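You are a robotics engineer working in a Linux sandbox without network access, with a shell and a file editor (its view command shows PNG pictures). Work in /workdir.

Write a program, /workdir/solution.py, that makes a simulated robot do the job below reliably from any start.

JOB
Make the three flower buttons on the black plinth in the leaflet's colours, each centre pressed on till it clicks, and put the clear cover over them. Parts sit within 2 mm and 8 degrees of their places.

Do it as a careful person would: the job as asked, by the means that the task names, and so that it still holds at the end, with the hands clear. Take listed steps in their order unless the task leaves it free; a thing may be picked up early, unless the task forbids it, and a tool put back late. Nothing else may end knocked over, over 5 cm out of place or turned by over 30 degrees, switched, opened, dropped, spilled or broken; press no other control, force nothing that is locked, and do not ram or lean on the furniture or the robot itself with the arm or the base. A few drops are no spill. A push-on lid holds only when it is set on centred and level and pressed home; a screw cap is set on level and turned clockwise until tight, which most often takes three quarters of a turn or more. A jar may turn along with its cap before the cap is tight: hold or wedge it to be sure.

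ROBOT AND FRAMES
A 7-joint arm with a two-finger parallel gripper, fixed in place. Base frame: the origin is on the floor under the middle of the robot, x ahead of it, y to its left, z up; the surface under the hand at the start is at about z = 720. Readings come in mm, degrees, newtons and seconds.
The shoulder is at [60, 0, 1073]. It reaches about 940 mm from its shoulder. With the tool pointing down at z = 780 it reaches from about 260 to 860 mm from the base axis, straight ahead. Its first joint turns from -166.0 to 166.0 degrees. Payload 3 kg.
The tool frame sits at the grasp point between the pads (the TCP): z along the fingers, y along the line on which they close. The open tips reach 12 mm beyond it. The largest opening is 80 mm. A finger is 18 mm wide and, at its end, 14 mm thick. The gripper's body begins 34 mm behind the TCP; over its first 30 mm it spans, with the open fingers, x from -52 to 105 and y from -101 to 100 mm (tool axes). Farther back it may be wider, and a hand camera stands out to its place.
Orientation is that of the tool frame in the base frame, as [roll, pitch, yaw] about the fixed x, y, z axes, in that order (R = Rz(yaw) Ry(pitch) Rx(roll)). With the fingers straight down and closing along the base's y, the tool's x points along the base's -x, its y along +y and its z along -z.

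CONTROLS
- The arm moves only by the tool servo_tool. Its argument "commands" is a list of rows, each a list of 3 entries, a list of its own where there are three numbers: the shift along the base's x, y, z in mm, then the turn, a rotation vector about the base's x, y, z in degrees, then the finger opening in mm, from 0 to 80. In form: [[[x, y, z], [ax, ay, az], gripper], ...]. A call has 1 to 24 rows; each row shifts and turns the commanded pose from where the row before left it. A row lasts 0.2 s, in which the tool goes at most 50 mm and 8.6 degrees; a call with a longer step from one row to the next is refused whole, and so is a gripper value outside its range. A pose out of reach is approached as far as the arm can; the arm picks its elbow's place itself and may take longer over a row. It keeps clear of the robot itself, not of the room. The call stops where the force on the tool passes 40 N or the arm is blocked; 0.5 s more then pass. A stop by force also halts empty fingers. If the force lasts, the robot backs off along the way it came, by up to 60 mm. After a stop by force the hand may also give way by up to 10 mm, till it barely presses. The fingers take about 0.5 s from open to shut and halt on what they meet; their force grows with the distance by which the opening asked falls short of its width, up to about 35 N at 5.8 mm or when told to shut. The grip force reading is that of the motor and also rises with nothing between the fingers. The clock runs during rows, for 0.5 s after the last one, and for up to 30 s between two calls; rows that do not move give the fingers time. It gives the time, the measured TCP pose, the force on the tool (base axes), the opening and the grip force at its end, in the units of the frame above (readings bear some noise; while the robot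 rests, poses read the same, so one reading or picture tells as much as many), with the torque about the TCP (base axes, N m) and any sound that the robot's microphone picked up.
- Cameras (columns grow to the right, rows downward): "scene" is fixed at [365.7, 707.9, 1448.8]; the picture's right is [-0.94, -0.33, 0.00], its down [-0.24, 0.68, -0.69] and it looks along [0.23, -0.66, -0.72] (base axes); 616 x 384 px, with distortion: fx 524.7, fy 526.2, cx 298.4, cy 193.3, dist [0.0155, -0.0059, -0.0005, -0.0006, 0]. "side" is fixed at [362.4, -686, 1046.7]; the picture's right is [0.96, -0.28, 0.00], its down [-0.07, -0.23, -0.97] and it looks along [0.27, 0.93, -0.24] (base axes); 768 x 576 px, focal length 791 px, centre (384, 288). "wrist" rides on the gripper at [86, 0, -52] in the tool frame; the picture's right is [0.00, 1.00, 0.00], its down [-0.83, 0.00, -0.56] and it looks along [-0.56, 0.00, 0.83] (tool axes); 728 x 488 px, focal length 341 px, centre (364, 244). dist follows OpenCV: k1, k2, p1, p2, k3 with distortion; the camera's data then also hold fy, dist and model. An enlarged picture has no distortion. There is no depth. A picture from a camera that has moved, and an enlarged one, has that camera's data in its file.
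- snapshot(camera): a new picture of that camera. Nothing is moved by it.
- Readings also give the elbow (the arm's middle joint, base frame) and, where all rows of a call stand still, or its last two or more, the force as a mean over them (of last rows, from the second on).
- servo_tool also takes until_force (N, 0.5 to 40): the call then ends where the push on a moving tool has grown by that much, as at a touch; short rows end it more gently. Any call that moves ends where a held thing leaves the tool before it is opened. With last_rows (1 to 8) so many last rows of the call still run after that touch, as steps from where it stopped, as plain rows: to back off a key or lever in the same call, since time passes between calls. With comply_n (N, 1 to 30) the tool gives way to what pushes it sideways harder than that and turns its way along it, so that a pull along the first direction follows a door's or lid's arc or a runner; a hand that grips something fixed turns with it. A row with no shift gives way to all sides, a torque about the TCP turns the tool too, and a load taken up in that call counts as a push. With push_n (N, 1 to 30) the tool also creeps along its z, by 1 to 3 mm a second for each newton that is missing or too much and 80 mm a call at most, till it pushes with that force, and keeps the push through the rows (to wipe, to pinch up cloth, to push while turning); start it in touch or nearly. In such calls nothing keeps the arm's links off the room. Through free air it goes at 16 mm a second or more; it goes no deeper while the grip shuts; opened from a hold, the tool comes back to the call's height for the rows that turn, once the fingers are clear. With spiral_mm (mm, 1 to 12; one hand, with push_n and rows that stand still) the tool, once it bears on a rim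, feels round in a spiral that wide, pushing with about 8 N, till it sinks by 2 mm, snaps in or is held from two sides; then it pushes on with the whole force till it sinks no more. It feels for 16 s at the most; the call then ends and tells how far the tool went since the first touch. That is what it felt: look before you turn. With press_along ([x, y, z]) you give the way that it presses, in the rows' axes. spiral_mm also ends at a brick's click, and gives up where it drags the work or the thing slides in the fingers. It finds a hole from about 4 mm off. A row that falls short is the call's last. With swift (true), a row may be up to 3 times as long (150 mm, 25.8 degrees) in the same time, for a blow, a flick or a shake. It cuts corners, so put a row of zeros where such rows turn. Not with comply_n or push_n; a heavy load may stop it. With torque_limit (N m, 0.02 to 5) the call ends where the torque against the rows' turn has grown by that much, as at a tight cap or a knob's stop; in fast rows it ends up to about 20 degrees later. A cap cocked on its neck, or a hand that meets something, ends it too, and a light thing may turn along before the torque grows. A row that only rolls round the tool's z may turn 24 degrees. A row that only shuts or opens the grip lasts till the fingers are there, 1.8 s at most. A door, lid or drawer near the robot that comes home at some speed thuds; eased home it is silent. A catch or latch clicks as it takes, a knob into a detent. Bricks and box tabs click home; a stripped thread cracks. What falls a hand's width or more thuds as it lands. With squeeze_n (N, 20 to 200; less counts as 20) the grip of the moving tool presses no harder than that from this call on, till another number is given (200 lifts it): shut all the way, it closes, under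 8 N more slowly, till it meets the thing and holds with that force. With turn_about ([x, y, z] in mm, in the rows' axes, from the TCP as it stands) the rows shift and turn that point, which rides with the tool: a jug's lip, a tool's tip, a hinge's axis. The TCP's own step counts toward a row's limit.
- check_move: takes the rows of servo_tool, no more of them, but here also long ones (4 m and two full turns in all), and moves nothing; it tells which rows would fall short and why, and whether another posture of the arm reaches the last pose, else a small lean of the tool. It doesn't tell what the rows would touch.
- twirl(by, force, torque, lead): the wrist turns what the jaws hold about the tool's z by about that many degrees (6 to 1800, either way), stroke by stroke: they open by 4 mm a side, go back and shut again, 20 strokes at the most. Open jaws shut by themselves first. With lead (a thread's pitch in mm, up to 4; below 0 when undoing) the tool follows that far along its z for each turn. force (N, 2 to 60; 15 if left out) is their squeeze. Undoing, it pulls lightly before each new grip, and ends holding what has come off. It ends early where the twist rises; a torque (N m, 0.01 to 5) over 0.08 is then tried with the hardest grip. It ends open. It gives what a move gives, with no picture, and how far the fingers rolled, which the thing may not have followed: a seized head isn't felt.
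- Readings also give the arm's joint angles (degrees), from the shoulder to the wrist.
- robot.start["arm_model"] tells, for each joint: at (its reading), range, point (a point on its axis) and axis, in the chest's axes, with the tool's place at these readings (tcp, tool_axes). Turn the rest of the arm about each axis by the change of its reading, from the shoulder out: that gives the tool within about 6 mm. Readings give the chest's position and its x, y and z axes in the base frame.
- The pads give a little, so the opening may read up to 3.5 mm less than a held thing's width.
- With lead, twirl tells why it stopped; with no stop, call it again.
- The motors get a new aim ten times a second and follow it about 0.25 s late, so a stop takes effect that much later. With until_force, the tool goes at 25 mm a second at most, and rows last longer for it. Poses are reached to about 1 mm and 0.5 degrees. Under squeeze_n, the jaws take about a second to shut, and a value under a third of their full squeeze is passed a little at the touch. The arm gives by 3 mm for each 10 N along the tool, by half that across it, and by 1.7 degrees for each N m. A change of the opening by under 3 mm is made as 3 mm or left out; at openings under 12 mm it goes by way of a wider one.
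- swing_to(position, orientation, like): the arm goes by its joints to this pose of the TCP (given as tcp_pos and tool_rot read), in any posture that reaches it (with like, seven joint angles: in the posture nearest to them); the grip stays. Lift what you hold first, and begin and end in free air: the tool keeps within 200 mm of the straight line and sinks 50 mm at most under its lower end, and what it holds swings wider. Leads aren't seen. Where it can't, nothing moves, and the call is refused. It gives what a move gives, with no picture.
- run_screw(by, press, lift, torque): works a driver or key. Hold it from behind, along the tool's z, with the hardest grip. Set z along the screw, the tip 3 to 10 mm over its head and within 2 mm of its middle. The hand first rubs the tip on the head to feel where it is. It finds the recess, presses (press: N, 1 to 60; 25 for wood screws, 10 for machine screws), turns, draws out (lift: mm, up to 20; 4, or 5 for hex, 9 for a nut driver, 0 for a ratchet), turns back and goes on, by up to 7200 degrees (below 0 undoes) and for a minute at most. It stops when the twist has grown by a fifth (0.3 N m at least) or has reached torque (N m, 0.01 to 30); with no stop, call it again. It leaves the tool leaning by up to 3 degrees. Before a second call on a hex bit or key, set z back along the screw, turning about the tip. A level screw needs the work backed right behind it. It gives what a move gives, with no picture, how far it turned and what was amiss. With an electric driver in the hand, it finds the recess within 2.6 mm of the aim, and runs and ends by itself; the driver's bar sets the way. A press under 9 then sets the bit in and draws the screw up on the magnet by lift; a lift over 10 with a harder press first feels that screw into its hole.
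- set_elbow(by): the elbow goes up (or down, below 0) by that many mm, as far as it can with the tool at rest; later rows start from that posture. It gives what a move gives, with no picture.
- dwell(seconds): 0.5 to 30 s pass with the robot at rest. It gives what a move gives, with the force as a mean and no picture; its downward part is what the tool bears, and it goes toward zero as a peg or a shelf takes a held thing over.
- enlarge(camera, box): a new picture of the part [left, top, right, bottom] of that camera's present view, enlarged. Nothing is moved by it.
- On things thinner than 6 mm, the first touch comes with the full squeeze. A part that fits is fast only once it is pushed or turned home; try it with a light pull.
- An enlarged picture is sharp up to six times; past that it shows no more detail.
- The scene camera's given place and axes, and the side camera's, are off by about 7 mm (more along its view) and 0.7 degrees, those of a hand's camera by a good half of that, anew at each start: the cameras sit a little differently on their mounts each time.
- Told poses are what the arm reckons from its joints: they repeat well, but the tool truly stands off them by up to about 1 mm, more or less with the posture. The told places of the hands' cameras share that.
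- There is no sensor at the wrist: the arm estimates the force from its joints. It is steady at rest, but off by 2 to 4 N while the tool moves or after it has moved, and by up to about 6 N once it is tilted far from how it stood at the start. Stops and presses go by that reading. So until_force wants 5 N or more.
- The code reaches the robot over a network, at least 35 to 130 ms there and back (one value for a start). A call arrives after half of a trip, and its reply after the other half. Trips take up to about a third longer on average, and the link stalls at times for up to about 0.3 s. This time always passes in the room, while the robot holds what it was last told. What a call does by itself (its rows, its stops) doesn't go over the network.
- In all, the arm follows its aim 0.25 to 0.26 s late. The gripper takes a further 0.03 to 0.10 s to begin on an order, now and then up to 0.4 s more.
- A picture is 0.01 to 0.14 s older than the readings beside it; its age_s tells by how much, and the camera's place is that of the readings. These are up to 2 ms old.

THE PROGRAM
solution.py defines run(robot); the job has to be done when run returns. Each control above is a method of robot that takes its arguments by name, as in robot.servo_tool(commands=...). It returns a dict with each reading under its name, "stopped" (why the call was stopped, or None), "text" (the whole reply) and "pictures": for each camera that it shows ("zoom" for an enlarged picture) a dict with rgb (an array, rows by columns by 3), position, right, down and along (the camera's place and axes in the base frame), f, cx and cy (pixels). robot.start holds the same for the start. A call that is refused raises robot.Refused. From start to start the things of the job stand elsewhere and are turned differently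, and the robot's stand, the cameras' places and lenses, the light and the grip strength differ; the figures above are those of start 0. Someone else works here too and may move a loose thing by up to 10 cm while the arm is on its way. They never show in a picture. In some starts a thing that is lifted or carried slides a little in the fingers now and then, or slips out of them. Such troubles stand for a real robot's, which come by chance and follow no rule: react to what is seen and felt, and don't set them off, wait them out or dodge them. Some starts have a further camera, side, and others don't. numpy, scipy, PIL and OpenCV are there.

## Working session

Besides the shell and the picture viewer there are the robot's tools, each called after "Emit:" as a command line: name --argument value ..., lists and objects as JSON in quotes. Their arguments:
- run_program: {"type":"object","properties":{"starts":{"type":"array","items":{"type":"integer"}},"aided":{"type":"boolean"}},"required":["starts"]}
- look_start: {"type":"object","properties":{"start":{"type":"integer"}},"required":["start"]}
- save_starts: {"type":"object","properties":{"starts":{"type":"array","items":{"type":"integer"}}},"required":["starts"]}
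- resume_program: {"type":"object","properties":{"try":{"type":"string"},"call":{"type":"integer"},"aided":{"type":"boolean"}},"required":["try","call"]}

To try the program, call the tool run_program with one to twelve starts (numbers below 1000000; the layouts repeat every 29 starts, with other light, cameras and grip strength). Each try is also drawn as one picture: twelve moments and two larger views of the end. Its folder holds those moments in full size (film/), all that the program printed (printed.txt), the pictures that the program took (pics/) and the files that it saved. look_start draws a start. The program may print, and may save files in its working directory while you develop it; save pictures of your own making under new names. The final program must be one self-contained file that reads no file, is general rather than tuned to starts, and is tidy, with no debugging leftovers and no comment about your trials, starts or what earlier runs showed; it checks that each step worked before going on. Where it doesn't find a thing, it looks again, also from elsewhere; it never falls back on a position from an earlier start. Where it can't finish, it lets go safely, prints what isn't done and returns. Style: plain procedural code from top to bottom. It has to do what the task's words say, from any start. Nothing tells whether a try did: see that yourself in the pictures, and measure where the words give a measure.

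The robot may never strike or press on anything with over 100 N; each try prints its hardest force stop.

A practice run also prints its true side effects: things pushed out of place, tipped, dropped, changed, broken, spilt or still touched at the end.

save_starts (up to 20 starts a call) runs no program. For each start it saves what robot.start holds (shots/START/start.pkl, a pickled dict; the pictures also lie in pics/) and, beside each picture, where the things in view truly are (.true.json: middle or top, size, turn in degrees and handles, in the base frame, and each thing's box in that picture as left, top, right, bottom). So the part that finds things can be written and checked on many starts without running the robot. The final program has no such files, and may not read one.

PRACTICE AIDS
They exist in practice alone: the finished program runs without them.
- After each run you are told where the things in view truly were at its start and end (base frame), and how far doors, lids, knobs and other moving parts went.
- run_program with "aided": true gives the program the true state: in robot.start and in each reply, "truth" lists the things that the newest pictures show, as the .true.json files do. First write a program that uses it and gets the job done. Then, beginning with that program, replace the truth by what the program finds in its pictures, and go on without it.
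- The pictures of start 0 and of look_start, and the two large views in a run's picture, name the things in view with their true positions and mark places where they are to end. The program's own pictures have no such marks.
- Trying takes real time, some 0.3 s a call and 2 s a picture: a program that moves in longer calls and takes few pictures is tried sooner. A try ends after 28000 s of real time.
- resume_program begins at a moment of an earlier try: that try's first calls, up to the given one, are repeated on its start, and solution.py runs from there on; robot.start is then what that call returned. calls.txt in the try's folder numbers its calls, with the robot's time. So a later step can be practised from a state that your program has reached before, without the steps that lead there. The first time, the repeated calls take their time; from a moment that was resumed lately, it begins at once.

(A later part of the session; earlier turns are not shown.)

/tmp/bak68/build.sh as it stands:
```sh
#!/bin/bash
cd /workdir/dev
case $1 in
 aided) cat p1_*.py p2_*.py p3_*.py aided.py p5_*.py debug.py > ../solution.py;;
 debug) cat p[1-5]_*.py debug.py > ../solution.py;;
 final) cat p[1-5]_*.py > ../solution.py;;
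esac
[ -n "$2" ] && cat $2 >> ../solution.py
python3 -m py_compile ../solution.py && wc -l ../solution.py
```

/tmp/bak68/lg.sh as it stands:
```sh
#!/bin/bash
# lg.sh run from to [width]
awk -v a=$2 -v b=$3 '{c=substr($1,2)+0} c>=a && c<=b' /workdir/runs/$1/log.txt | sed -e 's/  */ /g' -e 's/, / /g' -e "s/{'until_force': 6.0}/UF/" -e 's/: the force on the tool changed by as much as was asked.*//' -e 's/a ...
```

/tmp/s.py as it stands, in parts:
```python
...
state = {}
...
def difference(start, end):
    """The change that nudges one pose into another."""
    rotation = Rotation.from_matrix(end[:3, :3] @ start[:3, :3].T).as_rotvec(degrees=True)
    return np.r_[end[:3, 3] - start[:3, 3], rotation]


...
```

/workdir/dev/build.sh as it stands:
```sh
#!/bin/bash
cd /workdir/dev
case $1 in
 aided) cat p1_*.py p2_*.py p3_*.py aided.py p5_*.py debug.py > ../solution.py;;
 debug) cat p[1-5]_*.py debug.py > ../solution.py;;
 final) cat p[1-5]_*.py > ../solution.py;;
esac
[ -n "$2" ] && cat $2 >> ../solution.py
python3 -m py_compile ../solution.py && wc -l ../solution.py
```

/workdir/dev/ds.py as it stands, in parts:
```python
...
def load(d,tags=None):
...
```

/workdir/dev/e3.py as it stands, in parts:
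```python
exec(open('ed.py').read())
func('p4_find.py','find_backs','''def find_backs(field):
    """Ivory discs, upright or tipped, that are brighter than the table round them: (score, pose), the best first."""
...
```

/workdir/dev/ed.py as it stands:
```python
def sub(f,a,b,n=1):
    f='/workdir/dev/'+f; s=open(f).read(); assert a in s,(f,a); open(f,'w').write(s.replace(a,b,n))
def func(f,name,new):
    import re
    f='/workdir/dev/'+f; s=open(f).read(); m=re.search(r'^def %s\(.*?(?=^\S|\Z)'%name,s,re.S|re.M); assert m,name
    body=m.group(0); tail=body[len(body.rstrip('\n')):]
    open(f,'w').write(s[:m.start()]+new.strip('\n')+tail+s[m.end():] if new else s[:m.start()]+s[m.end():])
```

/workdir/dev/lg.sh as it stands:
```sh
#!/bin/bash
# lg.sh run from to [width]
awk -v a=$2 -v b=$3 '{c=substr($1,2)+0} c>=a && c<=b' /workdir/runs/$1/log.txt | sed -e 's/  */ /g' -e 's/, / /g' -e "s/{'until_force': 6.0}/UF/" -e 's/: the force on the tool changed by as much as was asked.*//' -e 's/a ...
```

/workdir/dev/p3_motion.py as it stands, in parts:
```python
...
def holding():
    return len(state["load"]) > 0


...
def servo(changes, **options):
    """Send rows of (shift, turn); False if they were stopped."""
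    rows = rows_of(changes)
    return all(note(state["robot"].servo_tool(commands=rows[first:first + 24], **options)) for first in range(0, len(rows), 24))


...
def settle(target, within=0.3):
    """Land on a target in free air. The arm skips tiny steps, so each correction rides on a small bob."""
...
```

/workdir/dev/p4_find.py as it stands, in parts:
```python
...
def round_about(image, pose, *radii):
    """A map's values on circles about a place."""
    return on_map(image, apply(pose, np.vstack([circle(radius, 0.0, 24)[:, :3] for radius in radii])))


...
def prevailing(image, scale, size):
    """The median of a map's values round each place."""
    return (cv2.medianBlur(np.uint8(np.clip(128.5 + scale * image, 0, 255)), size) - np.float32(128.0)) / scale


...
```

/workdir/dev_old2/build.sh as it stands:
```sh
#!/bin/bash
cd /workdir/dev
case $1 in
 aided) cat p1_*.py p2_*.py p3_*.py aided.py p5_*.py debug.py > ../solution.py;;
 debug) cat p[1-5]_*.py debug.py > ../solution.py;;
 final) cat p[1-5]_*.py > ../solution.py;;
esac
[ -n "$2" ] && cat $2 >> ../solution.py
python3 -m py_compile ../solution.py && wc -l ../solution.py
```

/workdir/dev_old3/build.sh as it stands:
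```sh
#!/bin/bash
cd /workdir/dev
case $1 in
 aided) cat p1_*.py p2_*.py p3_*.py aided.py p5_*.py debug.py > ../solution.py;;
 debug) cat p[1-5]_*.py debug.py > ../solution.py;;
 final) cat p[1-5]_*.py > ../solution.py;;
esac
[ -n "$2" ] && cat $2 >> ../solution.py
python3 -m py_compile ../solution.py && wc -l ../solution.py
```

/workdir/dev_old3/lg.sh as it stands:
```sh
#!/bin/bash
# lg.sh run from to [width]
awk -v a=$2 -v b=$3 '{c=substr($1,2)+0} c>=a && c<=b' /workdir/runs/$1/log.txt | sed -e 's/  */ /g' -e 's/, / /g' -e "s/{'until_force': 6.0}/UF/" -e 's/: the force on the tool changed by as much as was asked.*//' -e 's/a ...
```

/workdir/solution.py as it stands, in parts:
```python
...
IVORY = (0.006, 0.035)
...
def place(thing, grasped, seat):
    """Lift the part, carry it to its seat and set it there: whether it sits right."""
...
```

```bash
cd /workdir/dev; cat > e.py <<'E'
exec(open('/workdir/dev/ed.py').read())
func('p3_motion.py','settle','''def settle(target, within=0.3):
    """Land on a target in free air. The arm skips tiny steps, so each correction rides on a small bob."""
    bob, loaded = np.array([0, 0, 2.5, 0, 0, 0]), holding()
    for attempt in range(8):
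        miss = difference(state["tool"], target)
        if np.hypot(*miss[:2]) < within + 0.03 * attempt and abs(miss[2]) < 1.0 and np.linalg.norm(miss[3:]) < 0.6:
            return
        if np.linalg.norm(miss[:3]) > 10.0 or np.linalg.norm(miss[3:]) > 5.0 or not servo([bob + miss, -bob]) or holding() != loaded:
            return
''')
E
python3 e.py; sed -n 62,94p p3_motion.py; ./build.sh debug
```

```text
def awkwardness(tool):
    """A cost for wrist headings far from the natural one; infinite out of reach."""
    heading = tool_angles(tool)[0] - bearing(tool[:3, 3])
    if not -92.0 <= heading <= 190.0 or spare_reach(tool) < 4.0:
        return np.inf
    return abs(heading) / 90.0 + max(12.0 - spare_reach(tool), 0.0) / 4.0


# ---------------------------------------------------------------- moving

OVER_THE_SHOULDER = ((-380, 250, 1200, 10), (-380, -50, 1200, 30), (-60, -150, 1330, 30), (200, -150, 1330, 15), (450, 0, 1150, 0))
STILL = np.zeros(6)


def holding():
    return len(state["load"]) > 0


def note(reply):
    """Keep a reply's readings, where a load was lost and which centres were heard to snap on or pop off; True unless stopped."""
    tool = shift(*reply["tcp_pos"])
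    tool[:3, :3] = Rotation.from_euler("xyz", reply["tool_rot"], degrees=True).as_matrix()
    state.update(tool=tool, opening=reply["opening"], force=np.array(reply["ft_force"], float), joints=reply["joint angles"])
    if holding() and (reply["opening"] < state["width"] - 5.5 or "left the tool" in (reply.get("stopped") or "")):
        state.update(dropped=apply(tool, state["load"]).mean(0), load=NO_LOAD)
    for sound in re.findall(r"\b(?:snap|click|pop)", " ".join(line for line in reply["text"].splitlines() if line.startswith("heard"))):
        seat = {min(range(len(SEATS)), key=lambda seat: apart(tool, proper_pose("centre", seat)))}
        state["clicked"] = state["clicked"] - seat if sound == "pop" else state["clicked"] | seat
    return not reply.get("stopped")


2094 ../solution.py
```

Emit:
run_program --starts '[199,200,201,202,203,204,205,206,207,208,209,210]' --aided true

```text
start 199: the program ran to its end; ended at 465 s after 355 calls; force stops 0; side effects: none; picture: runs/087_start199/film.png
truly, at the start (base frame, mm): sample plinth middle [677.0, 105.0, 733.0], turned -87.0 degrees; button back middle [525.0, -19.0, 730.0], turned 145.0 degrees; large orange petal ring middle [680.0, 377.0, 742.0], turned -61.0 degrees; small white petal ring middle [780.0, 353.0, 742.0], turned -30.0 degrees; button back middle [722.0, -119.0, 730.0], turned -10.0 degrees; large pink petal ring middle [746.0, 414.0, 742.0], turned -44.0 degrees; small yellow petal ring middle [650.0, 280.0, 742.0], turned -13.0 degrees; button back middle [605.0, -94.0, 730.0], turned -115.0 degrees; large green petal ring middle [616.0, 340.0, 742.0], turned -27.0 degrees; small red petal ring middle [715.0, 317.0, 742.0], turned 4.0 degrees; clear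 cover middle [790.0, 99.0, 737.0], turned -82.0 degrees; button centre middle [801.0, -182.0, 725.0], turned -34.0 degrees; button centre middle [587.0, 53.0, 725.0], turned 87.0 degrees; button centre middle [676.0, -119.0, 725.0], turned 13.0 degrees
truly, at the end (base frame, mm): sample plinth middle [677.0, 105.0, 733.0], turned -87.0 degrees; button back middle [675.0, 160.0, 751.0], turned 163.0 degrees; large orange petal ring middle [676.0, 159.0, 751.0], turned -16.0 degrees; small white petal ring middle [676.0, 160.0, 754.0], turned 21.0 degrees; button back middle [680.0, 50.0, 751.0], turned 0.0 degrees; large pink petal ring middle [679.0, 104.0, 751.0], turned -14.0 degrees; small yellow petal ring middle [678.0, 105.0, 754.0], turned 22.0 degrees; button back middle [678.0, 105.0, 751.0], turned -113.0 degrees; large green petal ring middle [681.0, 51.0, 751.0], turned 58.0 degrees; small red petal ring middle [681.0, 50.0, 754.0], turned 21.0 degrees; clear cover middle [678.0, 104.0, 757.0], turned 93.0 degrees; button centre middle [675.0, 160.0, 761.0], turned -4.0 degrees; button centre middle [678.0, 105.0, 761.0], turned 89.0 degrees; button centre middle [680.0, 50.0, 761.0], turned 28.0 degrees; parts rail middle [665.0, -45.0, 729.0], turned 0.0 degrees; green sieve middle [580.0, -207.0, 734.0], turned -81.0 degrees

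start 200: the program ran to its end; ended at 447 s after 352 calls; force stops 0; side effects: none; picture: runs/087_start200/film.png
truly, at the start (base frame, mm): sample plinth middle [664.0, 45.0, 733.0], turned 6.0 degrees; button back middle [791.0, 144.0, 730.0], turned -88.0 degrees; large orange petal ring middle [696.0, 367.0, 742.0], turned -103.0 degrees; small white petal ring middle [755.0, 283.0, 742.0], turned -72.0 degrees; button back middle [746.0, -90.0, 730.0], turned 50.0 degrees; large pink petal ring middle [770.0, 351.0, 742.0], turned -86.0 degrees; small yellow petal ring middle [608.0, 316.0, 742.0], turned -55.0 degrees; button back middle [918.0, -27.0, 730.0], turned -1.0 degrees; large green petal ring middle [624.0, 384.0, 742.0], turned -69.0 degrees; small red petal ring middle [682.0, 300.0, 742.0], turned -38.0 degrees; clear cover middle [862.0, 178.0, 737.0], turned -97.0 degrees; button centre middle [853.0, 6.0, 725.0], turned 129.0 degrees; button centre middle [623.0, -74.0, 725.0], turned -28.0 degrees; button centre middle [739.0, 182.0, 725.0], turned 50.0 degrees; peg board middle [689.0, 336.0, 733.0], turned -103.0 degrees
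truly, at the end (base frame, mm): sample plinth middle [664.0, 45.0, 733.0], turned 6.0 degrees; button back middle [664.0, 45.0, 751.0], turned -98.0 degrees; large orange petal ring middle [609.0, 39.0, 751.0], turned -137.0 degrees; small white petal ring middle [610.0, 38.0, 754.0], turned -102.0 degrees; button back middle [610.0, 39.0, 751.0], turned 53.0 degrees; large pink petal ring middle [663.0, 44.0, 751.0], turned -138.0 degrees; small yellow petal ring middle [664.0, 44.0, 754.0], turned -102.0 degrees; button back middle [719.0, 51.0, 751.0], turned -1.0 degrees; large green petal ring middle [719.0, 50.0, 751.0], turned -66.0 degrees; small red petal ring middle [720.0, 51.0, 754.0], turned -30.0 degrees; clear cover middle [665.0, 45.0, 757.0], turned -174.0 degrees; button centre middle [610.0, 39.0, 761.0], turned 85.0 degrees; button centre middle [664.0, 45.0, 761.0], turned -15.0 degrees; button centre middle [719.0, 51.0, 761.0], turned 35.0 degrees; parts rail middle [765.0, -45.0, 729.0], turned 0.0 degrees; green sieve middle [680.0, -207.0, 734.0], turned -81.0 degrees

start 201: the program ran to its end; ended at 457 s after 354 calls; force stops 0; side effects: none; picture: runs/087_start201/film.png
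truly, at the start (base frame, mm): sample plinth middle [558.0, 16.0, 733.0], turned 15.0 degrees; button back middle [522.0, -150.0, 730.0], turned -179.0 degrees; large orange petal ring middle [649.0, 307.0, 742.0], turned -120.0 degrees; small white petal ring middle [680.0, 209.0, 742.0], turned -89.0 degrees; button back middle [765.0, -159.0, 730.0], turned -173.0 degrees; large pink petal ring middle [715.0, 270.0, 742.0], turned -103.0 degrees; small yellow petal ring middle [550.0, 284.0, 742.0], turned -72.0 degrees; button back middle [538.0, -105.0, 730.0], turned -58.0 degrees; large green petal ring middle [585.0, 344.0, 742.0], turned -86.0 degrees; small red petal ring middle [616.0, 246.0, 742.0], turned -55.0 degrees; clear cover middle [760.0, 30.0, 737.0], turned -99.0 degrees; button centre middle [795.0, -180.0, 725.0], turned 84.0 degrees; button centre middle [484.0, -125.0, 725.0], turned 36.0 degrees; button centre middle [703.0, -178.0, 725.0], turned 41.0 degrees; green sieve middle [580.0, -257.0, 734.0], turned -81.0 degrees; orange sieve middle [580.0, -377.0, 734.0], turned -96.0 degrees
truly, at the end (base frame, mm): sample plinth middle [558.0, 16.0, 733.0], turned 15.0 degrees; button back middle [506.0, 1.0, 751.0], turned -165.0 degrees; large orange petal ring middle [505.0, 0.0, 751.0], turned -129.0 degrees; small white petal ring middle [506.0, 1.0, 754.0], turned -93.0 degrees; button back middle [612.0, 30.0, 751.0], turned -156.0 degrees; large pink petal ring middle [558.0, 14.0, 751.0], turned -128.0 degrees; small yellow petal ring middle [559.0, 14.0, 754.0], turned -92.0 degrees; button back middle [559.0, 15.0, 751.0], turned -45.0 degrees; large green petal ring middle [610.0, 28.0, 751.0], turned -128.0 degrees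; small red petal ring middle [612.0, 29.0, 754.0], turned -93.0 degrees; clear cover middle [558.0, 16.0, 757.0], turned -165.0 degrees; button centre middle [506.0, 1.0, 761.0], turned 88.0 degrees; button centre middle [559.0, 15.0, 761.0], turned 52.0 degrees; button centre middle [612.0, 30.0, 761.0], turned 89.0 degrees; parts rail middle [665.0, -95.0, 729.0], turned 0.0 degrees; peg board middle [633.0, 279.0, 733.0], turned -120.0 degrees

start 202: the program ran to its end; ended at 478 s after 375 calls; force stops 0; side effects: none; picture: runs/087_start202/film.png
truly, at the start (base frame, mm): sample plinth middle [559.0, 115.0, 733.0], turned -75.0 degrees; button back middle [572.0, -99.0, 730.0], turned -50.0 degrees; large orange petal ring middle [602.0, 368.0, 742.0], turned -105.0 degrees; small white petal ring middle [657.0, 281.0, 742.0], turned -74.0 degrees; button back middle [699.0, 157.0, 730.0], turned -135.0 degrees; large pink petal ring middle [675.0, 348.0, 742.0], turned -88.0 degrees; small yellow petal ring middle [513.0, 320.0, 742.0], turned -57.0 degrees; button back middle [651.0, -104.0, 730.0], turned 101.0 degrees; large green petal ring middle [531.0, 387.0, 742.0], turned -71.0 degrees; small red petal ring middle [585.0, 301.0, 742.0], turned -40.0 degrees; clear cover middle [775.0, 88.0, 737.0], turned -98.0 degrees; button centre middle [654.0, 148.0, 725.0], turned -157.0 degrees; button centre middle [684.0, 59.0, 725.0], turned 42.0 degrees; button centre middle [442.0, -94.0, 725.0], turned 52.0 degrees; green sieve middle [580.0, -207.0, 734.0], turned -81.0 degrees; orange sieve middle [580.0, -327.0, 734.0], turned -96.0 degrees
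truly, at the end (base frame, mm): sample plinth middle [559.0, 115.0, 733.0], turned -75.0 degrees; button back middle [544.0, 169.0, 751.0], turned -27.0 degrees; large orange petal ring middle [544.0, 168.0, 751.0], turned -76.0 degrees; small white petal ring middle [545.0, 169.0, 754.0], turned 32.0 degrees; button back middle [574.0, 62.0, 751.0], turned -151.0 degrees; large pink petal ring middle [561.0, 115.0, 751.0], turned -2.0 degrees; small yellow petal ring middle [560.0, 115.0, 754.0], turned 34.0 degrees; button back middle [560.0, 115.0, 751.0], turned -159.0 degrees; large green petal ring middle [576.0, 61.0, 751.0], turned -4.0 degrees; small red petal ring middle [574.0, 61.0, 754.0], turned -112.0 degrees; clear cover middle [560.0, 116.0, 757.0], turned 106.0 degrees; button centre middle [560.0, 115.0, 761.0], turned -160.0 degrees; button centre middle [574.0, 62.0, 761.0], turned 36.0 degrees; button centre middle [544.0, 169.0, 761.0], turned 81.0 degrees; parts rail middle [691.0, -60.0, 729.0], turned 4.0 degrees; green sieve middle [580.0, -207.0, 734.0], turned -81.0 degrees

start 203: the program ran to its end; ended at 448 s after 353 calls; force stops 0; side effects: none; picture: runs/087_start203/film.png
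truly, at the start (base frame, mm): sample plinth middle [544.0, 162.0, 733.0], turned 0.0 degrees; button back middle [706.0, 70.0, 730.0], turned -160.0 degrees; large orange petal ring middle [598.0, 338.0, 742.0], turned -87.0 degrees; small white petal ring middle [678.0, 273.0, 742.0], turned -56.0 degrees; button back middle [639.0, 46.0, 730.0], turned 107.0 degrees; large pink petal ring middle [674.0, 342.0, 742.0], turned -70.0 degrees; small yellow petal ring middle [528.0, 265.0, 742.0], turned -39.0 degrees; button back middle [745.0, -133.0, 730.0], turned -66.0 degrees; large green petal ring middle [524.0, 334.0, 742.0], turned -53.0 degrees; small red petal ring middle [603.0, 269.0, 742.0], turned -22.0 degrees; clear cover middle [774.0, 109.0, 737.0], turned -86.0 degrees; button centre middle [782.0, -63.0, 725.0], turned -152.0 degrees; button centre middle [671.0, -112.0, 725.0], turned -86.0 degrees; button centre middle [825.0, -109.0, 725.0], turned -112.0 degrees
truly, at the end (base frame, mm): sample plinth middle [544.0, 162.0, 733.0], turned 0.0 degrees; button back middle [544.0, 162.0, 751.0], turned -143.0 degrees; large orange petal ring middle [490.0, 160.0, 751.0], turned -71.0 degrees; small white petal ring middle [489.0, 160.0, 754.0], turned -107.0 degrees; button back middle [489.0, 162.0, 751.0], turned 118.0 degrees; large pink petal ring middle [545.0, 161.0, 751.0], turned -70.0 degrees; small yellow petal ring middle [545.0, 162.0, 754.0], turned -34.0 degrees; button back middle [598.0, 162.0, 751.0], turned 37.0 degrees; large green petal ring middle [599.0, 161.0, 751.0], turned -71.0 degrees; small red petal ring middle [599.0, 161.0, 754.0], turned -35.0 degrees; clear cover middle [544.0, 162.0, 757.0], turned -179.0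 degrees; button centre middle [489.0, 162.0, 761.0], turned -121.0 degrees; button centre middle [544.0, 162.0, 761.0], turned -61.0 degrees; button centre middle [598.0, 162.0, 761.0], turned 179.0 degrees; peg board middle [600.0, 306.0, 733.0], turned -87.0 degrees; parts rail middle [665.0, -45.0, 729.0], turned 0.0 degrees

start 204: the program ran to its end; ended at 475 s after 354 calls; force stops 0; side effects: none; picture: runs/087_start204/film.png
truly, at the start (base frame, mm): sample plinth middle [588.0, 104.0, 733.0], turned 120.0 degrees; button back middle [804.0, -44.0, 730.0], turned -98.0 degrees; large orange petal ring middle [589.0, 375.0, 742.0], turned -62.0 degrees; small white petal ring middle [689.0, 350.0, 742.0], turned -31.0 degrees; button back middle [591.0, -87.0, 730.0], turned -117.0 degrees; large pink petal ring middle [656.0, 411.0, 742.0], turned -45.0 degrees; small yellow petal ring middle [557.0, 279.0, 742.0], turned -14.0 degrees; button back middle [802.0, -150.0, 730.0], turned 88.0 degrees; large green petal ring middle [524.0, 340.0, 742.0], turned -28.0 degrees; small red petal ring middle [623.0, 315.0, 742.0], turned 3.0 degrees; clear cover middle [774.0, 116.0, 737.0], turned -79.0 degrees; button centre middle [771.0, -133.0, 725.0], turned 82.0 degrees; button centre middle [507.0, -43.0, 725.0], turned -105.0 degrees; button centre middle [466.0, 47.0, 725.0], turned -14.0 degrees
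truly, at the end (base frame, mm): sample plinth middle [588.0, 104.0, 733.0], turned 120.0 degrees; button back middle [588.0, 104.0, 751.0], turned -86.0 degrees; large orange petal ring middle [615.0, 56.0, 751.0], turned -96.0 degrees; small white petal ring middle [615.0, 56.0, 754.0], turned -132.0 degrees; button back middle [616.0, 57.0, 751.0], turned -32.0 degrees; large pink petal ring middle [587.0, 104.0, 751.0], turned -167.0 degrees; small yellow petal ring middle [588.0, 103.0, 754.0], turned -131.0 degrees; button back middle [561.0, 152.0, 751.0], turned 112.0 degrees; large green petal ring middle [560.0, 151.0, 751.0], turned -95.0 degrees; small red petal ring middle [561.0, 152.0, 754.0], turned -59.0 degrees; clear cover middle [587.0, 105.0, 757.0], turned -60.0 degrees; button centre middle [616.0, 57.0, 761.0], turned 86.0 degrees; button centre middle [561.0, 152.0, 761.0], turned -86.0 degrees; button centre middle [588.0, 104.0, 761.0], turned -13.0 degrees; peg board middle [605.0, 347.0, 733.0], turned -61.0 degrees; parts rail middle [665.0, -45.0, 729.0], turned 0.0 degrees

start 205: the program ran to its end; ended at 449 s after 345 calls; force stops 0; side effects: none; picture: runs/087_start205/film.png
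truly, at the start (base frame, mm): sample plinth middle [761.0, 124.0, 733.0], turned -4.0 degrees; button back middle [561.0, -46.0, 730.0], turned 47.0 degrees; large orange petal ring middle [709.0, 417.0, 742.0], turned -68.0 degrees; small white petal ring middle [805.0, 380.0, 742.0], turned -37.0 degrees; button back middle [765.0, 238.0, 730.0], turned 143.0 degrees; large pink petal ring middle [779.0, 445.0, 742.0], turned -51.0 degrees; small yellow petal ring middle [666.0, 325.0, 742.0], turned -20.0 degrees; button back middle [805.0, -1.0, 730.0], turned 38.0 degrees; large green petal ring middle [640.0, 389.0, 742.0], turned -34.0 degrees; small red petal ring middle [735.0, 353.0, 742.0], turned -3.0 degrees; clear cover middle [583.0, 148.0, 737.0], turned -93.0 degrees; button centre middle [719.0, 215.0, 725.0], turned 105.0 degrees; button centre middle [863.0, 42.0, 725.0], turned -18.0 degrees; button centre middle [824.0, 199.0, 725.0], turned -25.0 degrees; parts rail middle [739.0, 32.0, 729.0], turned 2.0 degrees; peg board middle [721.0, 386.0, 733.0], turned -68.0 degrees
truly, at the end (base frame, mm): sample plinth middle [761.0, 124.0, 733.0], turned -4.0 degrees; button back middle [706.0, 127.0, 751.0], turned 61.0 degrees; large orange petal ring middle [706.0, 126.0, 751.0], turned -76.0 degrees; small white petal ring middle [707.0, 127.0, 754.0], turned -40.0 degrees; button back middle [816.0, 120.0, 751.0], turned 130.0 degrees; large pink petal ring middle [761.0, 122.0, 751.0], turned -76.0 degrees; small yellow petal ring middle [762.0, 123.0, 754.0], turned -40.0 degrees; button back middle [761.0, 123.0, 751.0], turned 133.0 degrees; large green petal ring middle [816.0, 119.0, 751.0], turned -75.0 degrees; small red petal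 ring middle [817.0, 120.0, 754.0], turned -39.0 degrees; clear cover middle [760.0, 123.0, 757.0], turned 176.0 degrees; button centre middle [816.0, 120.0, 761.0], turned 74.0 degrees; button centre middle [706.0, 127.0, 761.0], turned -13.0 degrees; button centre middle [761.0, 123.0, 761.0], turned -19.0 degrees; parts rail middle [739.0, 32.0, 729.0], turned 2.0 degrees; green sieve middle [630.0, -157.0, 734.0], turned -81.0 degrees

start 206: the program ran to its end; ended at 429 s after 335 calls; force stops 0; side effects: none; picture: runs/087_start206/film.png
truly, at the start (base frame, mm): sample plinth middle [698.0, 102.0, 733.0], turned -91.0 degrees; button back middle [697.0, -130.0, 730.0], turned 171.0 degrees; large orange petal ring middle [715.0, 322.0, 742.0], turned -87.0 degrees; small white petal ring middle [794.0, 257.0, 742.0], turned -56.0 degrees; button back middle [595.0, 30.0, 730.0], turned -74.0 degrees; large pink petal ring middle [790.0, 326.0, 742.0], turned -70.0 degrees; small yellow petal ring middle [645.0, 249.0, 742.0], turned -39.0 degrees; button back middle [591.0, -21.0, 730.0], turned -40.0 degrees; large green petal ring middle [641.0, 318.0, 742.0], turned -53.0 degrees; small red petal ring middle [720.0, 253.0, 742.0], turned -22.0 degrees; clear cover middle [806.0, 85.0, 737.0], turned -95.0 degrees; button centre middle [474.0, 92.0, 725.0], turned 80.0 degrees; button centre middle [550.0, 34.0, 725.0], turned 68.0 degrees; button centre middle [694.0, -112.0, 725.0], turned -66.0 degrees; green sieve middle [630.0, -207.0, 734.0], turned -81.0 degrees; parts rail middle [715.0, -45.0, 729.0], turned 0.0 degrees
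truly, at the end (base frame, mm): sample plinth middle [698.0, 102.0, 733.0], turned -91.0 degrees; button back middle [698.0, 47.0, 751.0], turned -88.0 degrees; large orange petal ring middle [699.0, 157.0, 751.0], turned -90.0 degrees; small white petal ring middle [700.0, 158.0, 754.0], turned 18.0 degrees; button back middle [698.0, 102.0, 751.0], turned -59.0 degrees; large pink petal ring middle [699.0, 101.0, 751.0], turned -19.0 degrees; small yellow petal ring middle [698.0, 102.0, 754.0], turned 18.0 degrees; button back middle [699.0, 158.0, 751.0], turned -16.0 degrees; large green petal ring middle [699.0, 46.0, 751.0], turned -17.0 degrees; small red petal ring middle [699.0, 47.0, 754.0], turned 19.0 degrees; clear cover middle [697.0, 102.0, 757.0], turned -91.0 degrees; button centre middle [698.0, 102.0, 761.0], turned 77.0 degrees; button centre middle [698.0, 47.0, 761.0], turned 69.0 degrees; button centre middle [699.0, 158.0, 761.0], turned 11.0 degrees; parts rail middle [715.0, -45.0, 729.0], turned 0.0 degrees; green sieve middle [630.0, -207.0, 734.0], turned -81.0 degrees

start 207: the program ran to its end; ended at 462 s after 339 calls; force stops 0; side effects: none; picture: runs/087_start207/film.png
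truly, at the start (base frame, mm): sample plinth middle [695.0, 10.0, 733.0], turned -90.0 degrees; button back middle [823.0, -170.0, 730.0], turned 102.0 degrees; large orange petal ring middle [733.0, 224.0, 742.0], turned -88.0 degrees; small white petal ring middle [811.0, 158.0, 742.0], turned -57.0 degrees; button back middle [587.0, 125.0, 730.0], turned 115.0 degrees; large pink petal ring middle [808.0, 227.0, 742.0], turned -71.0 degrees; small yellow petal ring middle [661.0, 152.0, 742.0], turned -40.0 degrees; button back middle [713.0, -188.0, 730.0], turned -48.0 degrees; large green petal ring middle [659.0, 222.0, 742.0], turned -54.0 degrees; small red petal ring middle [736.0, 155.0, 742.0], turned -23.0 degrees; clear cover middle [820.0, 10.0, 737.0], turned -92.0 degrees; button centre middle [549.0, 19.0, 725.0], turned 176.0 degrees; button centre middle [617.0, -79.0, 725.0], turned -157.0 degrees; button centre middle [760.0, 38.0, 725.0], turned 160.0 degrees; parts rail middle [715.0, -145.0, 729.0], turned 0.0 degrees
truly, at the end (base frame, mm): sample plinth middle [695.0, 10.0, 733.0], turned -90.0 degrees; button back middle [695.0, -45.0, 751.0], turned 112.0 degrees; large orange petal ring middle [695.0, 64.0, 751.0], turned -18.0 degrees; small white petal ring middle [695.0, 65.0, 754.0], turned 18.0 degrees; button back middle [694.0, 65.0, 751.0], turned 100.0 degrees; large pink petal ring middle [696.0, 9.0, 751.0], turned -18.0 degrees; small yellow petal ring middle [695.0, 9.0, 754.0], turned 18.0 degrees; button back middle [695.0, 9.0, 751.0], turned 31.0 degrees; large green petal ring middle [695.0, -45.0, 751.0], turned -161.0 degrees; small red petal ring middle [696.0, -46.0, 754.0], turned -53.0 degrees; clear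 cover middle [695.0, 9.0, 757.0], turned 91.0 degrees; button centre middle [695.0, -45.0, 761.0], turned 177.0 degrees; button centre middle [695.0, 9.0, 761.0], turned -145.0 degrees; button centre middle [694.0, 65.0, 761.0], turned 165.0 degrees; parts rail middle [715.0, -145.0, 729.0], turned 0.0 degrees; green sieve middle [630.0, -307.0, 734.0], turned -81.0 degrees

start 208: the program ran to its end; ended at 507 s after 390 calls; force stops 0; side effects: none; picture: runs/087_start208/film.png
truly, at the start (base frame, mm): sample plinth middle [699.0, 56.0, 733.0], turned -91.0 degrees; button back middle [626.0, -23.0, 730.0], turned 57.0 degrees; large orange petal ring middle [650.0, 326.0, 742.0], turned -91.0 degrees; small white petal ring middle [725.0, 256.0, 742.0], turned -60.0 degrees; button back middle [606.0, 92.0, 730.0], turned 8.0 degrees; large pink petal ring middle [726.0, 325.0, 742.0], turned -74.0 degrees; small yellow petal ring middle [575.0, 258.0, 742.0], turned -43.0 degrees; button back middle [579.0, 186.0, 730.0], turned 88.0 degrees; large green petal ring middle [576.0, 327.0, 742.0], turned -57.0 degrees; small red petal ring middle [650.0, 257.0, 742.0], turned -26.0 degrees; clear cover middle [817.0, 32.0, 737.0], turned -92.0 degrees; button centre middle [765.0, -139.0, 725.0], turned 140.0 degrees; button centre middle [619.0, -141.0, 725.0], turned 138.0 degrees; button centre middle [595.0, -84.0, 725.0], turned 112.0 degrees; peg board middle [650.0, 293.0, 733.0], turned -91.0 degrees
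truly, at the end (base frame, mm): sample plinth middle [700.0, 56.0, 733.0], turned -91.0 degrees; button back middle [701.0, 111.0, 751.0], turned 68.0 degrees; large orange petal ring middle [701.0, 109.0, 751.0], turned -90.0 degrees; small white petal ring middle [702.0, 111.0, 754.0], turned 18.0 degrees; button back middle [699.0, 0.0, 751.0], turned -5.0 degrees; large pink petal ring middle [701.0, 55.0, 751.0], turned -19.0 degrees; small yellow petal ring middle [701.0, 55.0, 754.0], turned 18.0 degrees; button back middle [700.0, 55.0, 751.0], turned 85.0 degrees; large green petal ring middle [700.0, 0.0, 751.0], turned -18.0 degrees; small red petal ring middle [699.0, 0.0, 754.0], turned 18.0 degrees; clear cover middle [700.0, 55.0, 757.0], turned -91.0 degrees; button centre middle [701.0, 111.0, 761.0], turned -129.0 degrees; button centre middle [700.0, 55.0, 761.0], turned 125.0 degrees; button centre middle [699.0, 0.0, 761.0], turned 119.0 degrees; parts rail middle [715.0, -95.0, 729.0], turned 0.0 degrees; green sieve middle [630.0, -257.0, 734.0], turned -81.0 degrees

start 209: the program ran to its end; ended at 501 s after 390 calls; force stops 0; side effects: none; picture: runs/087_start209/film.png
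truly, at the start (base frame, mm): sample plinth middle [198.0, 572.0, 733.0], turned 89.0 degrees; button back middle [443.0, 573.0, 730.0], turned 77.0 degrees; large orange petal ring middle [-32.0, 650.0, 742.0], turned 24.0 degrees; small white petal ring middle [0.0, 748.0, 742.0], turned 55.0 degrees; button back middle [408.0, 776.0, 730.0], turned -165.0 degrees; large pink petal ring middle [-63.0, 719.0, 742.0], turned 41.0 degrees; small yellow petal ring middle [61.0, 611.0, 742.0], turned 72.0 degrees; button back middle [333.0, 580.0, 730.0], turned -17.0 degrees; large green petal ring middle [-2.0, 583.0, 742.0], turned 58.0 degrees; small red petal ring middle [30.0, 679.0, 742.0], turned 89.0 degrees; clear cover middle [202.0, 773.0, 737.0], turned 5.0 degrees; button centre middle [281.0, 558.0, 725.0], turned -145.0 degrees; button centre middle [283.0, 451.0, 725.0], turned -37.0 degrees; button centre middle [350.0, 678.0, 725.0], turned 15.0 degrees; peg board middle [-3.0, 664.0, 733.0], turned 24.0 degrees
truly, at the end (base frame, mm): sample plinth middle [198.0, 572.0, 733.0], turned 89.0 degrees; button back middle [197.0, 572.0, 751.0], turned 131.0 degrees; large orange petal ring middle [198.0, 517.0, 751.0], turned 17.0 degrees; small white petal ring middle [197.0, 518.0, 754.0], turned 53.0 degrees; button back middle [199.0, 627.0, 751.0], turned -153.0 degrees; large pink petal ring middle [198.0, 572.0, 751.0], turned 17.0 degrees; small yellow petal ring middle [197.0, 573.0, 754.0], turned 53.0 degrees; button back middle [196.0, 517.0, 751.0], turned -8.0 degrees; large green petal ring middle [199.0, 628.0, 751.0], turned 88.0 degrees; small red petal ring middle [198.0, 627.0, 754.0], turned 124.0 degrees; clear cover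 middle [198.0, 572.0, 757.0], turned 89.0 degrees; button centre middle [197.0, 572.0, 761.0], turned -135.0 degrees; button centre middle [196.0, 517.0, 761.0], turned -26.0 degrees; button centre middle [199.0, 627.0, 761.0], turned 83.0 degrees; peg board middle [-3.0, 664.0, 733.0], turned 24.0 degrees; parts rail middle [395.0, 665.0, 729.0], turned 90.0 degrees

start 210: the program ran to its end; ended at 442 s after 345 calls; force stops 0; side effects: none; picture: runs/087_start210/film.png
truly, at the start (base frame, mm): sample plinth middle [558.0, 225.0, 733.0], turned 29.0 degrees; button back middle [733.0, -21.0, 730.0], turned 75.0 degrees; large orange petal ring middle [668.0, 471.0, 742.0], turned -105.0 degrees; small white petal ring middle [723.0, 385.0, 742.0], turned -74.0 degrees; button back middle [815.0, 94.0, 730.0], turned 168.0 degrees; large pink petal ring middle [741.0, 452.0, 742.0], turned -88.0 degrees; small yellow petal ring middle [578.0, 424.0, 742.0], turned -57.0 degrees; button back middle [550.0, 93.0, 730.0], turned 61.0 degrees; large green petal ring middle [596.0, 491.0, 742.0], turned -71.0 degrees; small red petal ring middle [651.0, 404.0, 742.0], turned -40.0 degrees; clear cover middle [736.0, 182.0, 737.0], turned -89.0 degrees; button centre middle [682.0, 11.0, 725.0], turned 135.0 degrees; button centre middle [801.0, -22.0, 725.0], turned 96.0 degrees; button centre middle [785.0, 45.0, 725.0], turned -7.0 degrees; green sieve middle [580.0, -107.0, 734.0], turned -81.0 degrees; orange sieve middle [580.0, -227.0, 734.0], turned -96.0 degrees
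truly, at the end (base frame, mm): sample plinth middle [558.0, 225.0, 733.0], turned 29.0 degrees; button back middle [558.0, 225.0, 751.0], turned 107.0 degrees; large orange petal ring middle [510.0, 196.0, 751.0], turned -115.0 degrees; small white petal ring middle [510.0, 197.0, 754.0], turned -79.0 degrees; button back middle [606.0, 252.0, 751.0], turned -177.0 degrees; large pink petal ring middle [557.0, 223.0, 751.0], turned -114.0 degrees; small yellow petal ring middle [558.0, 224.0, 754.0], turned -78.0 degrees; button back middle [510.0, 198.0, 751.0], turned 72.0 degrees; large green petal ring middle [606.0, 250.0, 751.0], turned -114.0 degrees; small red petal ring middle [607.0, 252.0, 754.0], turned -7.0 degrees; clear cover middle [558.0, 225.0, 757.0], turned -150.0 degrees; button centre middle [606.0, 252.0, 761.0], turned 77.0 degrees; button centre middle [510.0, 198.0, 761.0], turned 118.0 degrees; button centre middle [558.0, 225.0, 761.0], turned 15.0 degrees; parts rail middle [665.0, 55.0, 729.0], turned 0.0 degrees; peg board middle [659.0, 440.0, 733.0], turned -105.0 degrees
```

```bash
cd /workdir/dev; R=$(ls ../runs | tail -1 | cut -c1-3); python3 sm.py $R | cut -c1-330
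```

```text
087_start199 L25 done 13 cpu 45 t465 snaps3 OK13 y1 | 303:draw 307:pick-cover 340:DOWN
087_start200 L26 done 13 cpu 45 t447 snaps3 OK13 y1 | 302:draw 306:pick-cover 337:DOWN
087_start201 L27 done 13 cpu 44 t457 snaps3 OK13 y1 | 305:draw 309:pick-cover 339:DOWN
087_start202 L28 done 13 cpu 45 t478 snaps3 OK13 y1 | 328:draw 332:pick-cover 360:DOWN
087_start203 L0 done 13 cpu 44 t448 snaps3 OK13 y2 | 303:draw 307:pick-cover 338:DOWN
087_start204 L1 done 13 cpu 45 t475 snaps3 OK13 y1 | 303:draw 307:pick-cover 339:DOWN
087_start205 L2 done 13 cpu 44 t448 snaps3 OK13 y1 | 330:DOWN
087_start206 L3 done 13 cpu 45 t429 snaps3 OK13 y2 | 320:DOWN
087_start207 L4 done 13 cpu 45 t462 snaps3 OK13 y1 | 291:draw 295:pick-cover 324:DOWN
087_start208 L5 done 13 cpu 60 t507 snaps3 OK13 y1 | 67:pick-back 70:INSP-back 84:surv 171:ins-large 340:draw 344:pick-cover 375:DOWN
087_start209 L6 done 13 cpu 59 t501 snaps3 OK13 y1 | 66:pick-back 69:INSP-back 83:surv 336:draw 340:pick-cover 375:DOWN
087_start210 L7 done 13 cpu 43 t442 snaps3 OK13 y1 | 330:DOWN
```

```bash
cd /workdir/dev; python3 - <<'E'
import pickle,glob,numpy as np,os
for d in sorted(glob.glob('/workdir/runs/0[3-8]*_start*')):
    if not os.path.exists(d+'/log.pkl'): continue
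    n=int(d.split('start')[1])
    if int(os.path.basename(d)[:3])<56: continue
    L=pickle.load(open(d+'/log.pkl','rb'))
    if not L.get('truths'): continue
    for name in('parts rail','peg board','green sieve','sample plinth'):
        S=[(c,t['centre'][:2]) for c,tr in L['truths'] for t in tr if t['name']==name]
        ch=[(b[0],a[0],np.subtract(b[1],a[1]).astype(int).tolist()) for a,b in zip(S,S[1:]) if np.hypot(*np.subtract(b[1],a[1]))>3]
        if ch: print(os.path.basename(d),'L%d'%(n%29),name,ch[:4])
E
```

```text
056_start101 L14 parts rail [(324, 323, [-5, -1])]
063_start82 L24 peg board [(262, 261, [-3, 1])]
064_start130 L14 parts rail [(459, 458, [-7, -1])]
074_start178 L4 sample plinth [(619, 618, [4, 0])]
077_start177 L3 sample plinth [(20, 19, [-29, -9])]
```

```bash
cd /workdir/dev; ./lg.sh 056_start101 318 332 200; python3 - <<'E'
import pickle
L=pickle.load(open('/workdir/runs/056_start101/log.pkl','rb'))
for c,tr in L['truths']:
    if c in(318,322,323,324,326,330): print(c,[(t['name'],t['centre'],t.get('yaw'),t.get('size')) for t in tr if t['name'] in('parts rail','clear cover')])
E
```

```text
[318 409s] s6 g80 [839.8 109.8 885.1] [179.9 0.1 -172.4] F [1.3 1.5 0.8] o 79.7 J [1 60 14 54 -12 68 5]
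[319 409s] looks_right cover 0.89 [826.37 105.61 755.06] yaw 89.7 tilt 0.1 | tool [ 13.96 -2.6 130.01] yaw 97.9 tilt 179.8 pic 319
[319 409s] plan cover None
[319 409s] plan cover [821.36 105.63 755.06] yaw 89.7 tilt 0.1 [0. 0. 0.] gap 5.5 reach 31.1 clutter 0.0
[320 411s] s6 g80 [826.9 105.9 798.6] [179.9 -0.1 179.9] F [0.1 -0.3 -0.6] o 79.7 J [1 64 11 60 -12 58 13]
[321 411s] draw_nearer cover 0.85 [826.36 105.6 755.06] yaw 89.7 tilt 0.1 | tool [ 0.57 -0.51 43.27] yaw 90.2 tilt 179.8 pic 321
[322 412s] s3 g80 [825.8 106.1 772.5] [-179.7 0.0 179.4] F [0.7 1.9 1.0] o 79.7 J [2 66 11 59 -12 56 13]
[323 416s] s14 UF g80 [827.0 105.3 766.5] [180.0 -0.1 179.7] F [0.2 0.7 2.5] o 79.8 J [2 67 11 57 -12 56 13] !! stopped in row 14
[324 417s] s5 {'push_n': 8.0 'press_along': [0.0 0.0 -1.0]} g80 [814.7 105.7 766.4] [180.0 0.2 179.7] F [2.1 0.5 7.2] o 79.7 J [1 64 11 64 -12 53 14]
[325 418s] s3 g80 [813.6 105.4 793.9] [180.0 -0.1 179.7] F [0.1 0.4 -0.1] o 79.7 J [1 60 11 66 -12 54 13]
[325 418s] PICK cover None None
[326 420s] s6 g80 [838.8 108.9 885.3] [180.0 0.2 -172.7] F [1.5 0.3 -0.7] o 79.7 J [1 59 12 55 -12 67 5]
[327 420s] looks_right cover 0.92 [819.51 105.87 754.79] yaw 90.5 tilt 0.1 | tool [ 20.03 -0.91 130.22] yaw 96.9 tilt 179.8 pic 327
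[327 420s] plan cover [819.51 105.88 754.8 ] yaw 90.5 tilt 0.1 [0. 0. 0.] gap 6.6 reach 32.7 clutter 0.0
[328 424s] s15 g70 [819.9 93.6 788.8] [179.8 -0.1 -89.3] F [1.0 0.6 1.5] o 69.7 J [-7 64 23 63 -25 57 -73]
[329 424s] grasp cover 0.93 [819.89 106.71 754.94] yaw 90.5 tilt 0.2 | tool [-12.52 0.56 33.69] yaw -179.8 tilt 179.9 pic 329
[330 426s] s2 g70 [819.8 94.5 789.1] [179.8 -0.1 -89.3] F [0.9 0.8 1.4] o 69.7 J [-7 64 23 63 -25 58 -73]
[331 428s] s10 UF g70 [819.5 95.0 757.1] [179.9 -0.5 -89.7] F [1.3 0.4 1.8] o 69.7 J [-6 68 22 61 -25 56 -73]
[332 430s] s3 g0 [819.6 95.0 757.1] [-180.0 -0.5 -89.6] F [1.3 0.2 2.1] o 56.6 J [-6 68 22 61 -25 56 -73]
[332 430s] PICK cover None [-11.74 0. 2.09] yaw -180.0 tilt 180.0
318 [('clear cover', [826.0, 107.0, 737.0], -90.0, [175.0, 57.0, 34.0]), ('parts rail', [712.0, 5.0, 729.0], 0.0, [170.0, 36.0, 18.0])]
322 [('clear cover', [826.0, 107.0, 737.0], -90.0, [175.0, 57.0, 34.0]), ('parts rail', [712.0, 5.0, 729.0], 0.0, [170.0, 36.0, 18.0])]
323 [('clear cover', [827.0, 107.0, 737.0], -90.0, [175.0, 57.0, 34.0]), ('parts rail', [712.0, 5.0, 729.0], 0.0, [170.0, 36.0, 18.0])]
324 [('clear cover', [819.0, 107.0, 737.0], -89.0, [175.0, 57.0, 34.0]), ('parts rail', [707.0, 4.0, 729.0], 1.0, [170.0, 36.0, 18.0])]
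326 [('clear cover', [819.0, 107.0, 737.0], -89.0, [175.0, 57.0, 34.0]), ('parts rail', [707.0, 4.0, 729.0], 1.0, [170.0, 36.0, 18.0])]
330 [('clear cover', [819.0, 107.0, 737.0], -89.0, [175.0, 57.0, 34.0]), ('parts rail', [707.0, 4.0, 729.0], 1.0, [170.0, 36.0, 18.0])]
```

```bash
cd /workdir/dev; ./build.sh final; diff final_079.py ../solution.py; awk 'length>140' ../solution.py | wc -l; python3 -m pyflakes ../solution.py 2>&1 | head -5; cp ../solution.py final_088.py
```

```text
1991 ../solution.py
737c737
<     bob = np.array([0, 0, 2.5, 0, 0, 0])
---
>     bob, loaded = np.array([0, 0, 2.5, 0, 0, 0]), holding()
742c742
<         if np.linalg.norm(miss[:3]) > 10.0 or np.linalg.norm(miss[3:]) > 5.0 or not servo([bob + miss, -bob]):
---
>         if np.linalg.norm(miss[:3]) > 10.0 or np.linalg.norm(miss[3:]) > 5.0 or not servo([bob + miss, -bob]) or holding() != loaded:
990c990
<     return np.median(np.linalg.norm(tint(round_about(state["colours"], pose, *radii)), axis=1))
---
>     return np.median(np.linalg.norm(round_about(state["tints"], pose, *radii), axis=1))
1000c1000
<     light, hue = brightness(state["colours"]), np.linalg.norm(tint(state["colours"]) - IVORY, axis=2).astype(np.float32)
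---
>     light, hue = brightness(state["colours"]), np.linalg.norm(state["tints"] - IVORY, axis=2).astype(np.float32)
1005,1007c1005,1008
<         disc, outside = round_about(state["colours"], pose, 7.0, 9.0), round_about(light, pose, 16.0)
<         score = min(np.median(brightness(disc)) - np.percentile(outside, 80), 0.3) * on_map(rounds, pose[:3, 3])
<         if np.linalg.norm(np.median(tint(disc), 0) - IVORY) < 0.06 and colourfulness(pose, 18.0) < 0.035:
---
>         disc, outside = round_about(light, pose, 7.0, 9.0), round_about(light, pose, 16.0)
>         score = min(np.median(disc) - np.percentile(outside, 80), 0.3) * on_map(rounds, pose[:3, 3])
>         shade = np.median(round_about(state["tints"], pose, 7.0, 9.0), 0)
>         if np.linalg.norm(shade - IVORY) < 0.06 and colourfulness(pose, 18.0) < 0.035:
1014c1015
<     light, hue = brightness(state["colours"]), np.linalg.norm(tint(state["colours"]), axis=2).astype(np.float32)
---
>     light, hue = brightness(state["colours"]), np.linalg.norm(state["tints"], axis=2)
1041c1042
<         return "wooden" if np.linalg.norm(tint(np.median(np.vstack(seen[:3]), 0))) > 0.09 else None
---
>         return "wooden" if tint(np.median(np.vstack(seen[:3]), 0)).sum() > 0.06 else None
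1044c1045
<     if np.linalg.norm(hue) < 0.07:
---
>     if np.linalg.norm(hue * [0.6, 1.0]) < 0.07:
1204a1206,1210
> def prevailing(image, scale, size):
>     """The median of a map's values round each place."""
>     return (cv2.medianBlur(np.uint8(np.clip(128.5 + scale * image, 0, 255)), size) - np.float32(128.0)) / scale
> 
> 
1209,1211c1215,1219
<     light = brightness(state["colours"])
<     lighter = light - cv2.medianBlur(np.uint8(36.0 * light), 121) / 36.0
<     odd = np.maximum(np.linalg.norm(tint(state["colours"]), axis=2) / 0.1, lighter / 0.5)
---
>     # Sun and shade tint the table differently, so a place's tint is measured from that of the bare table near it.
>     tints, light = np.float32(tint(state["colours"])), brightness(state["colours"])
>     bare = tints * (np.linalg.norm(tints, axis=2, keepdims=True) < 0.085)
>     state["tints"] = tints - np.dstack([prevailing(bare[..., index], 1000.0, 71) for index in (0, 1)])
>     odd = np.maximum(np.linalg.norm(state["tints"], axis=2) / 0.1, (light - 4.0 - prevailing(light - 4.0, 36.0, 121)) / 0.5)
0
python3.13: No module named pyflakes
```

```bash
cd /workdir/dev; cat > e.py <<'E'
exec(open('/workdir/dev/ed.py').read())
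f='p4_find.py'
func(f,'prevailing','''def prevailing(image, size):
    """The median of a map's values round each place."""
    low, step = float(image.min()), float(np.ptp(image)) / 255.0 + 1e-9
    return low + step * np.float32(cv2.medianBlur(np.uint8(np.round((image - low) / step)), size))
''')
sub(f,'prevailing(bare[..., index], 1000.0, 71)','prevailing(bare[..., index], 71)')
sub(f,'(light - 4.0 - prevailing(light - 4.0, 36.0, 121)) / 0.5','(light - prevailing(light, 121)) / 0.5')
sub(f,'''        shade = np.median(round_about(state["tints"], pose, 7.0, 9.0), 0)
        if np.linalg.norm(shade - IVORY)''','''        disc_tint = np.median(round_about(state["tints"], pose, 7.0, 9.0), 0)
        if np.linalg.norm(disc_tint - IVORY)''')
E
python3 e.py; export OMP_NUM_THREADS=1; (python3 r4.py '[0,0,0]' > a.out & python3 r4.py '[0.62,0.70,0.78]' > b.out; wait); cat a.out b.out; timeout 200 python3 fuzz.py 11 100 2>&1 | tail -3 | cut -c1-300; ./build.sh final; cp ../solution.py final_088.py; grep -n "import\|print(\|open(" ../solution.py
```

```text
[0,0,0] back top3 363 all 363 false 72
[0,0,0] centre top3 363 all 363 false 100
[0.62,0.70,0.78] back top3 362 all 363 false 138 106:TTFT
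[0.62,0.70,0.78] centre top3 360 all 361 false 110 42:TT 102:TTFF 146:TTFFT
11 time 4 1315
1992 ../solution.py
5:import re
6:from itertools import combinations, product
8:import cv2
9:import numpy as np
10:from scipy import fft
11:from scipy.ndimage import distance_transform_edt, gaussian_filter1d
12:from scipy.optimize import least_squares
13:from scipy.spatial.transform import Rotation
1989:        print("The robot refused a call:", refusal)
1992:        print("Not done:", "the cover" if kind == "cover" else f"button {seat + 1}: {kind}" + (f" {colour} ring" if colour else ""))
```

```bash
cd /workdir; cmp solution.py dev/final_088.py && echo same; grep -c "_say\|_log" solution.py; awk 'length>140' solution.py | wc -l; ls runs | tail -2
```

```text
same
0
0
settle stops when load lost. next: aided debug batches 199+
087: aided debug 199-210; next free start 211
087_start209
087_start210
```

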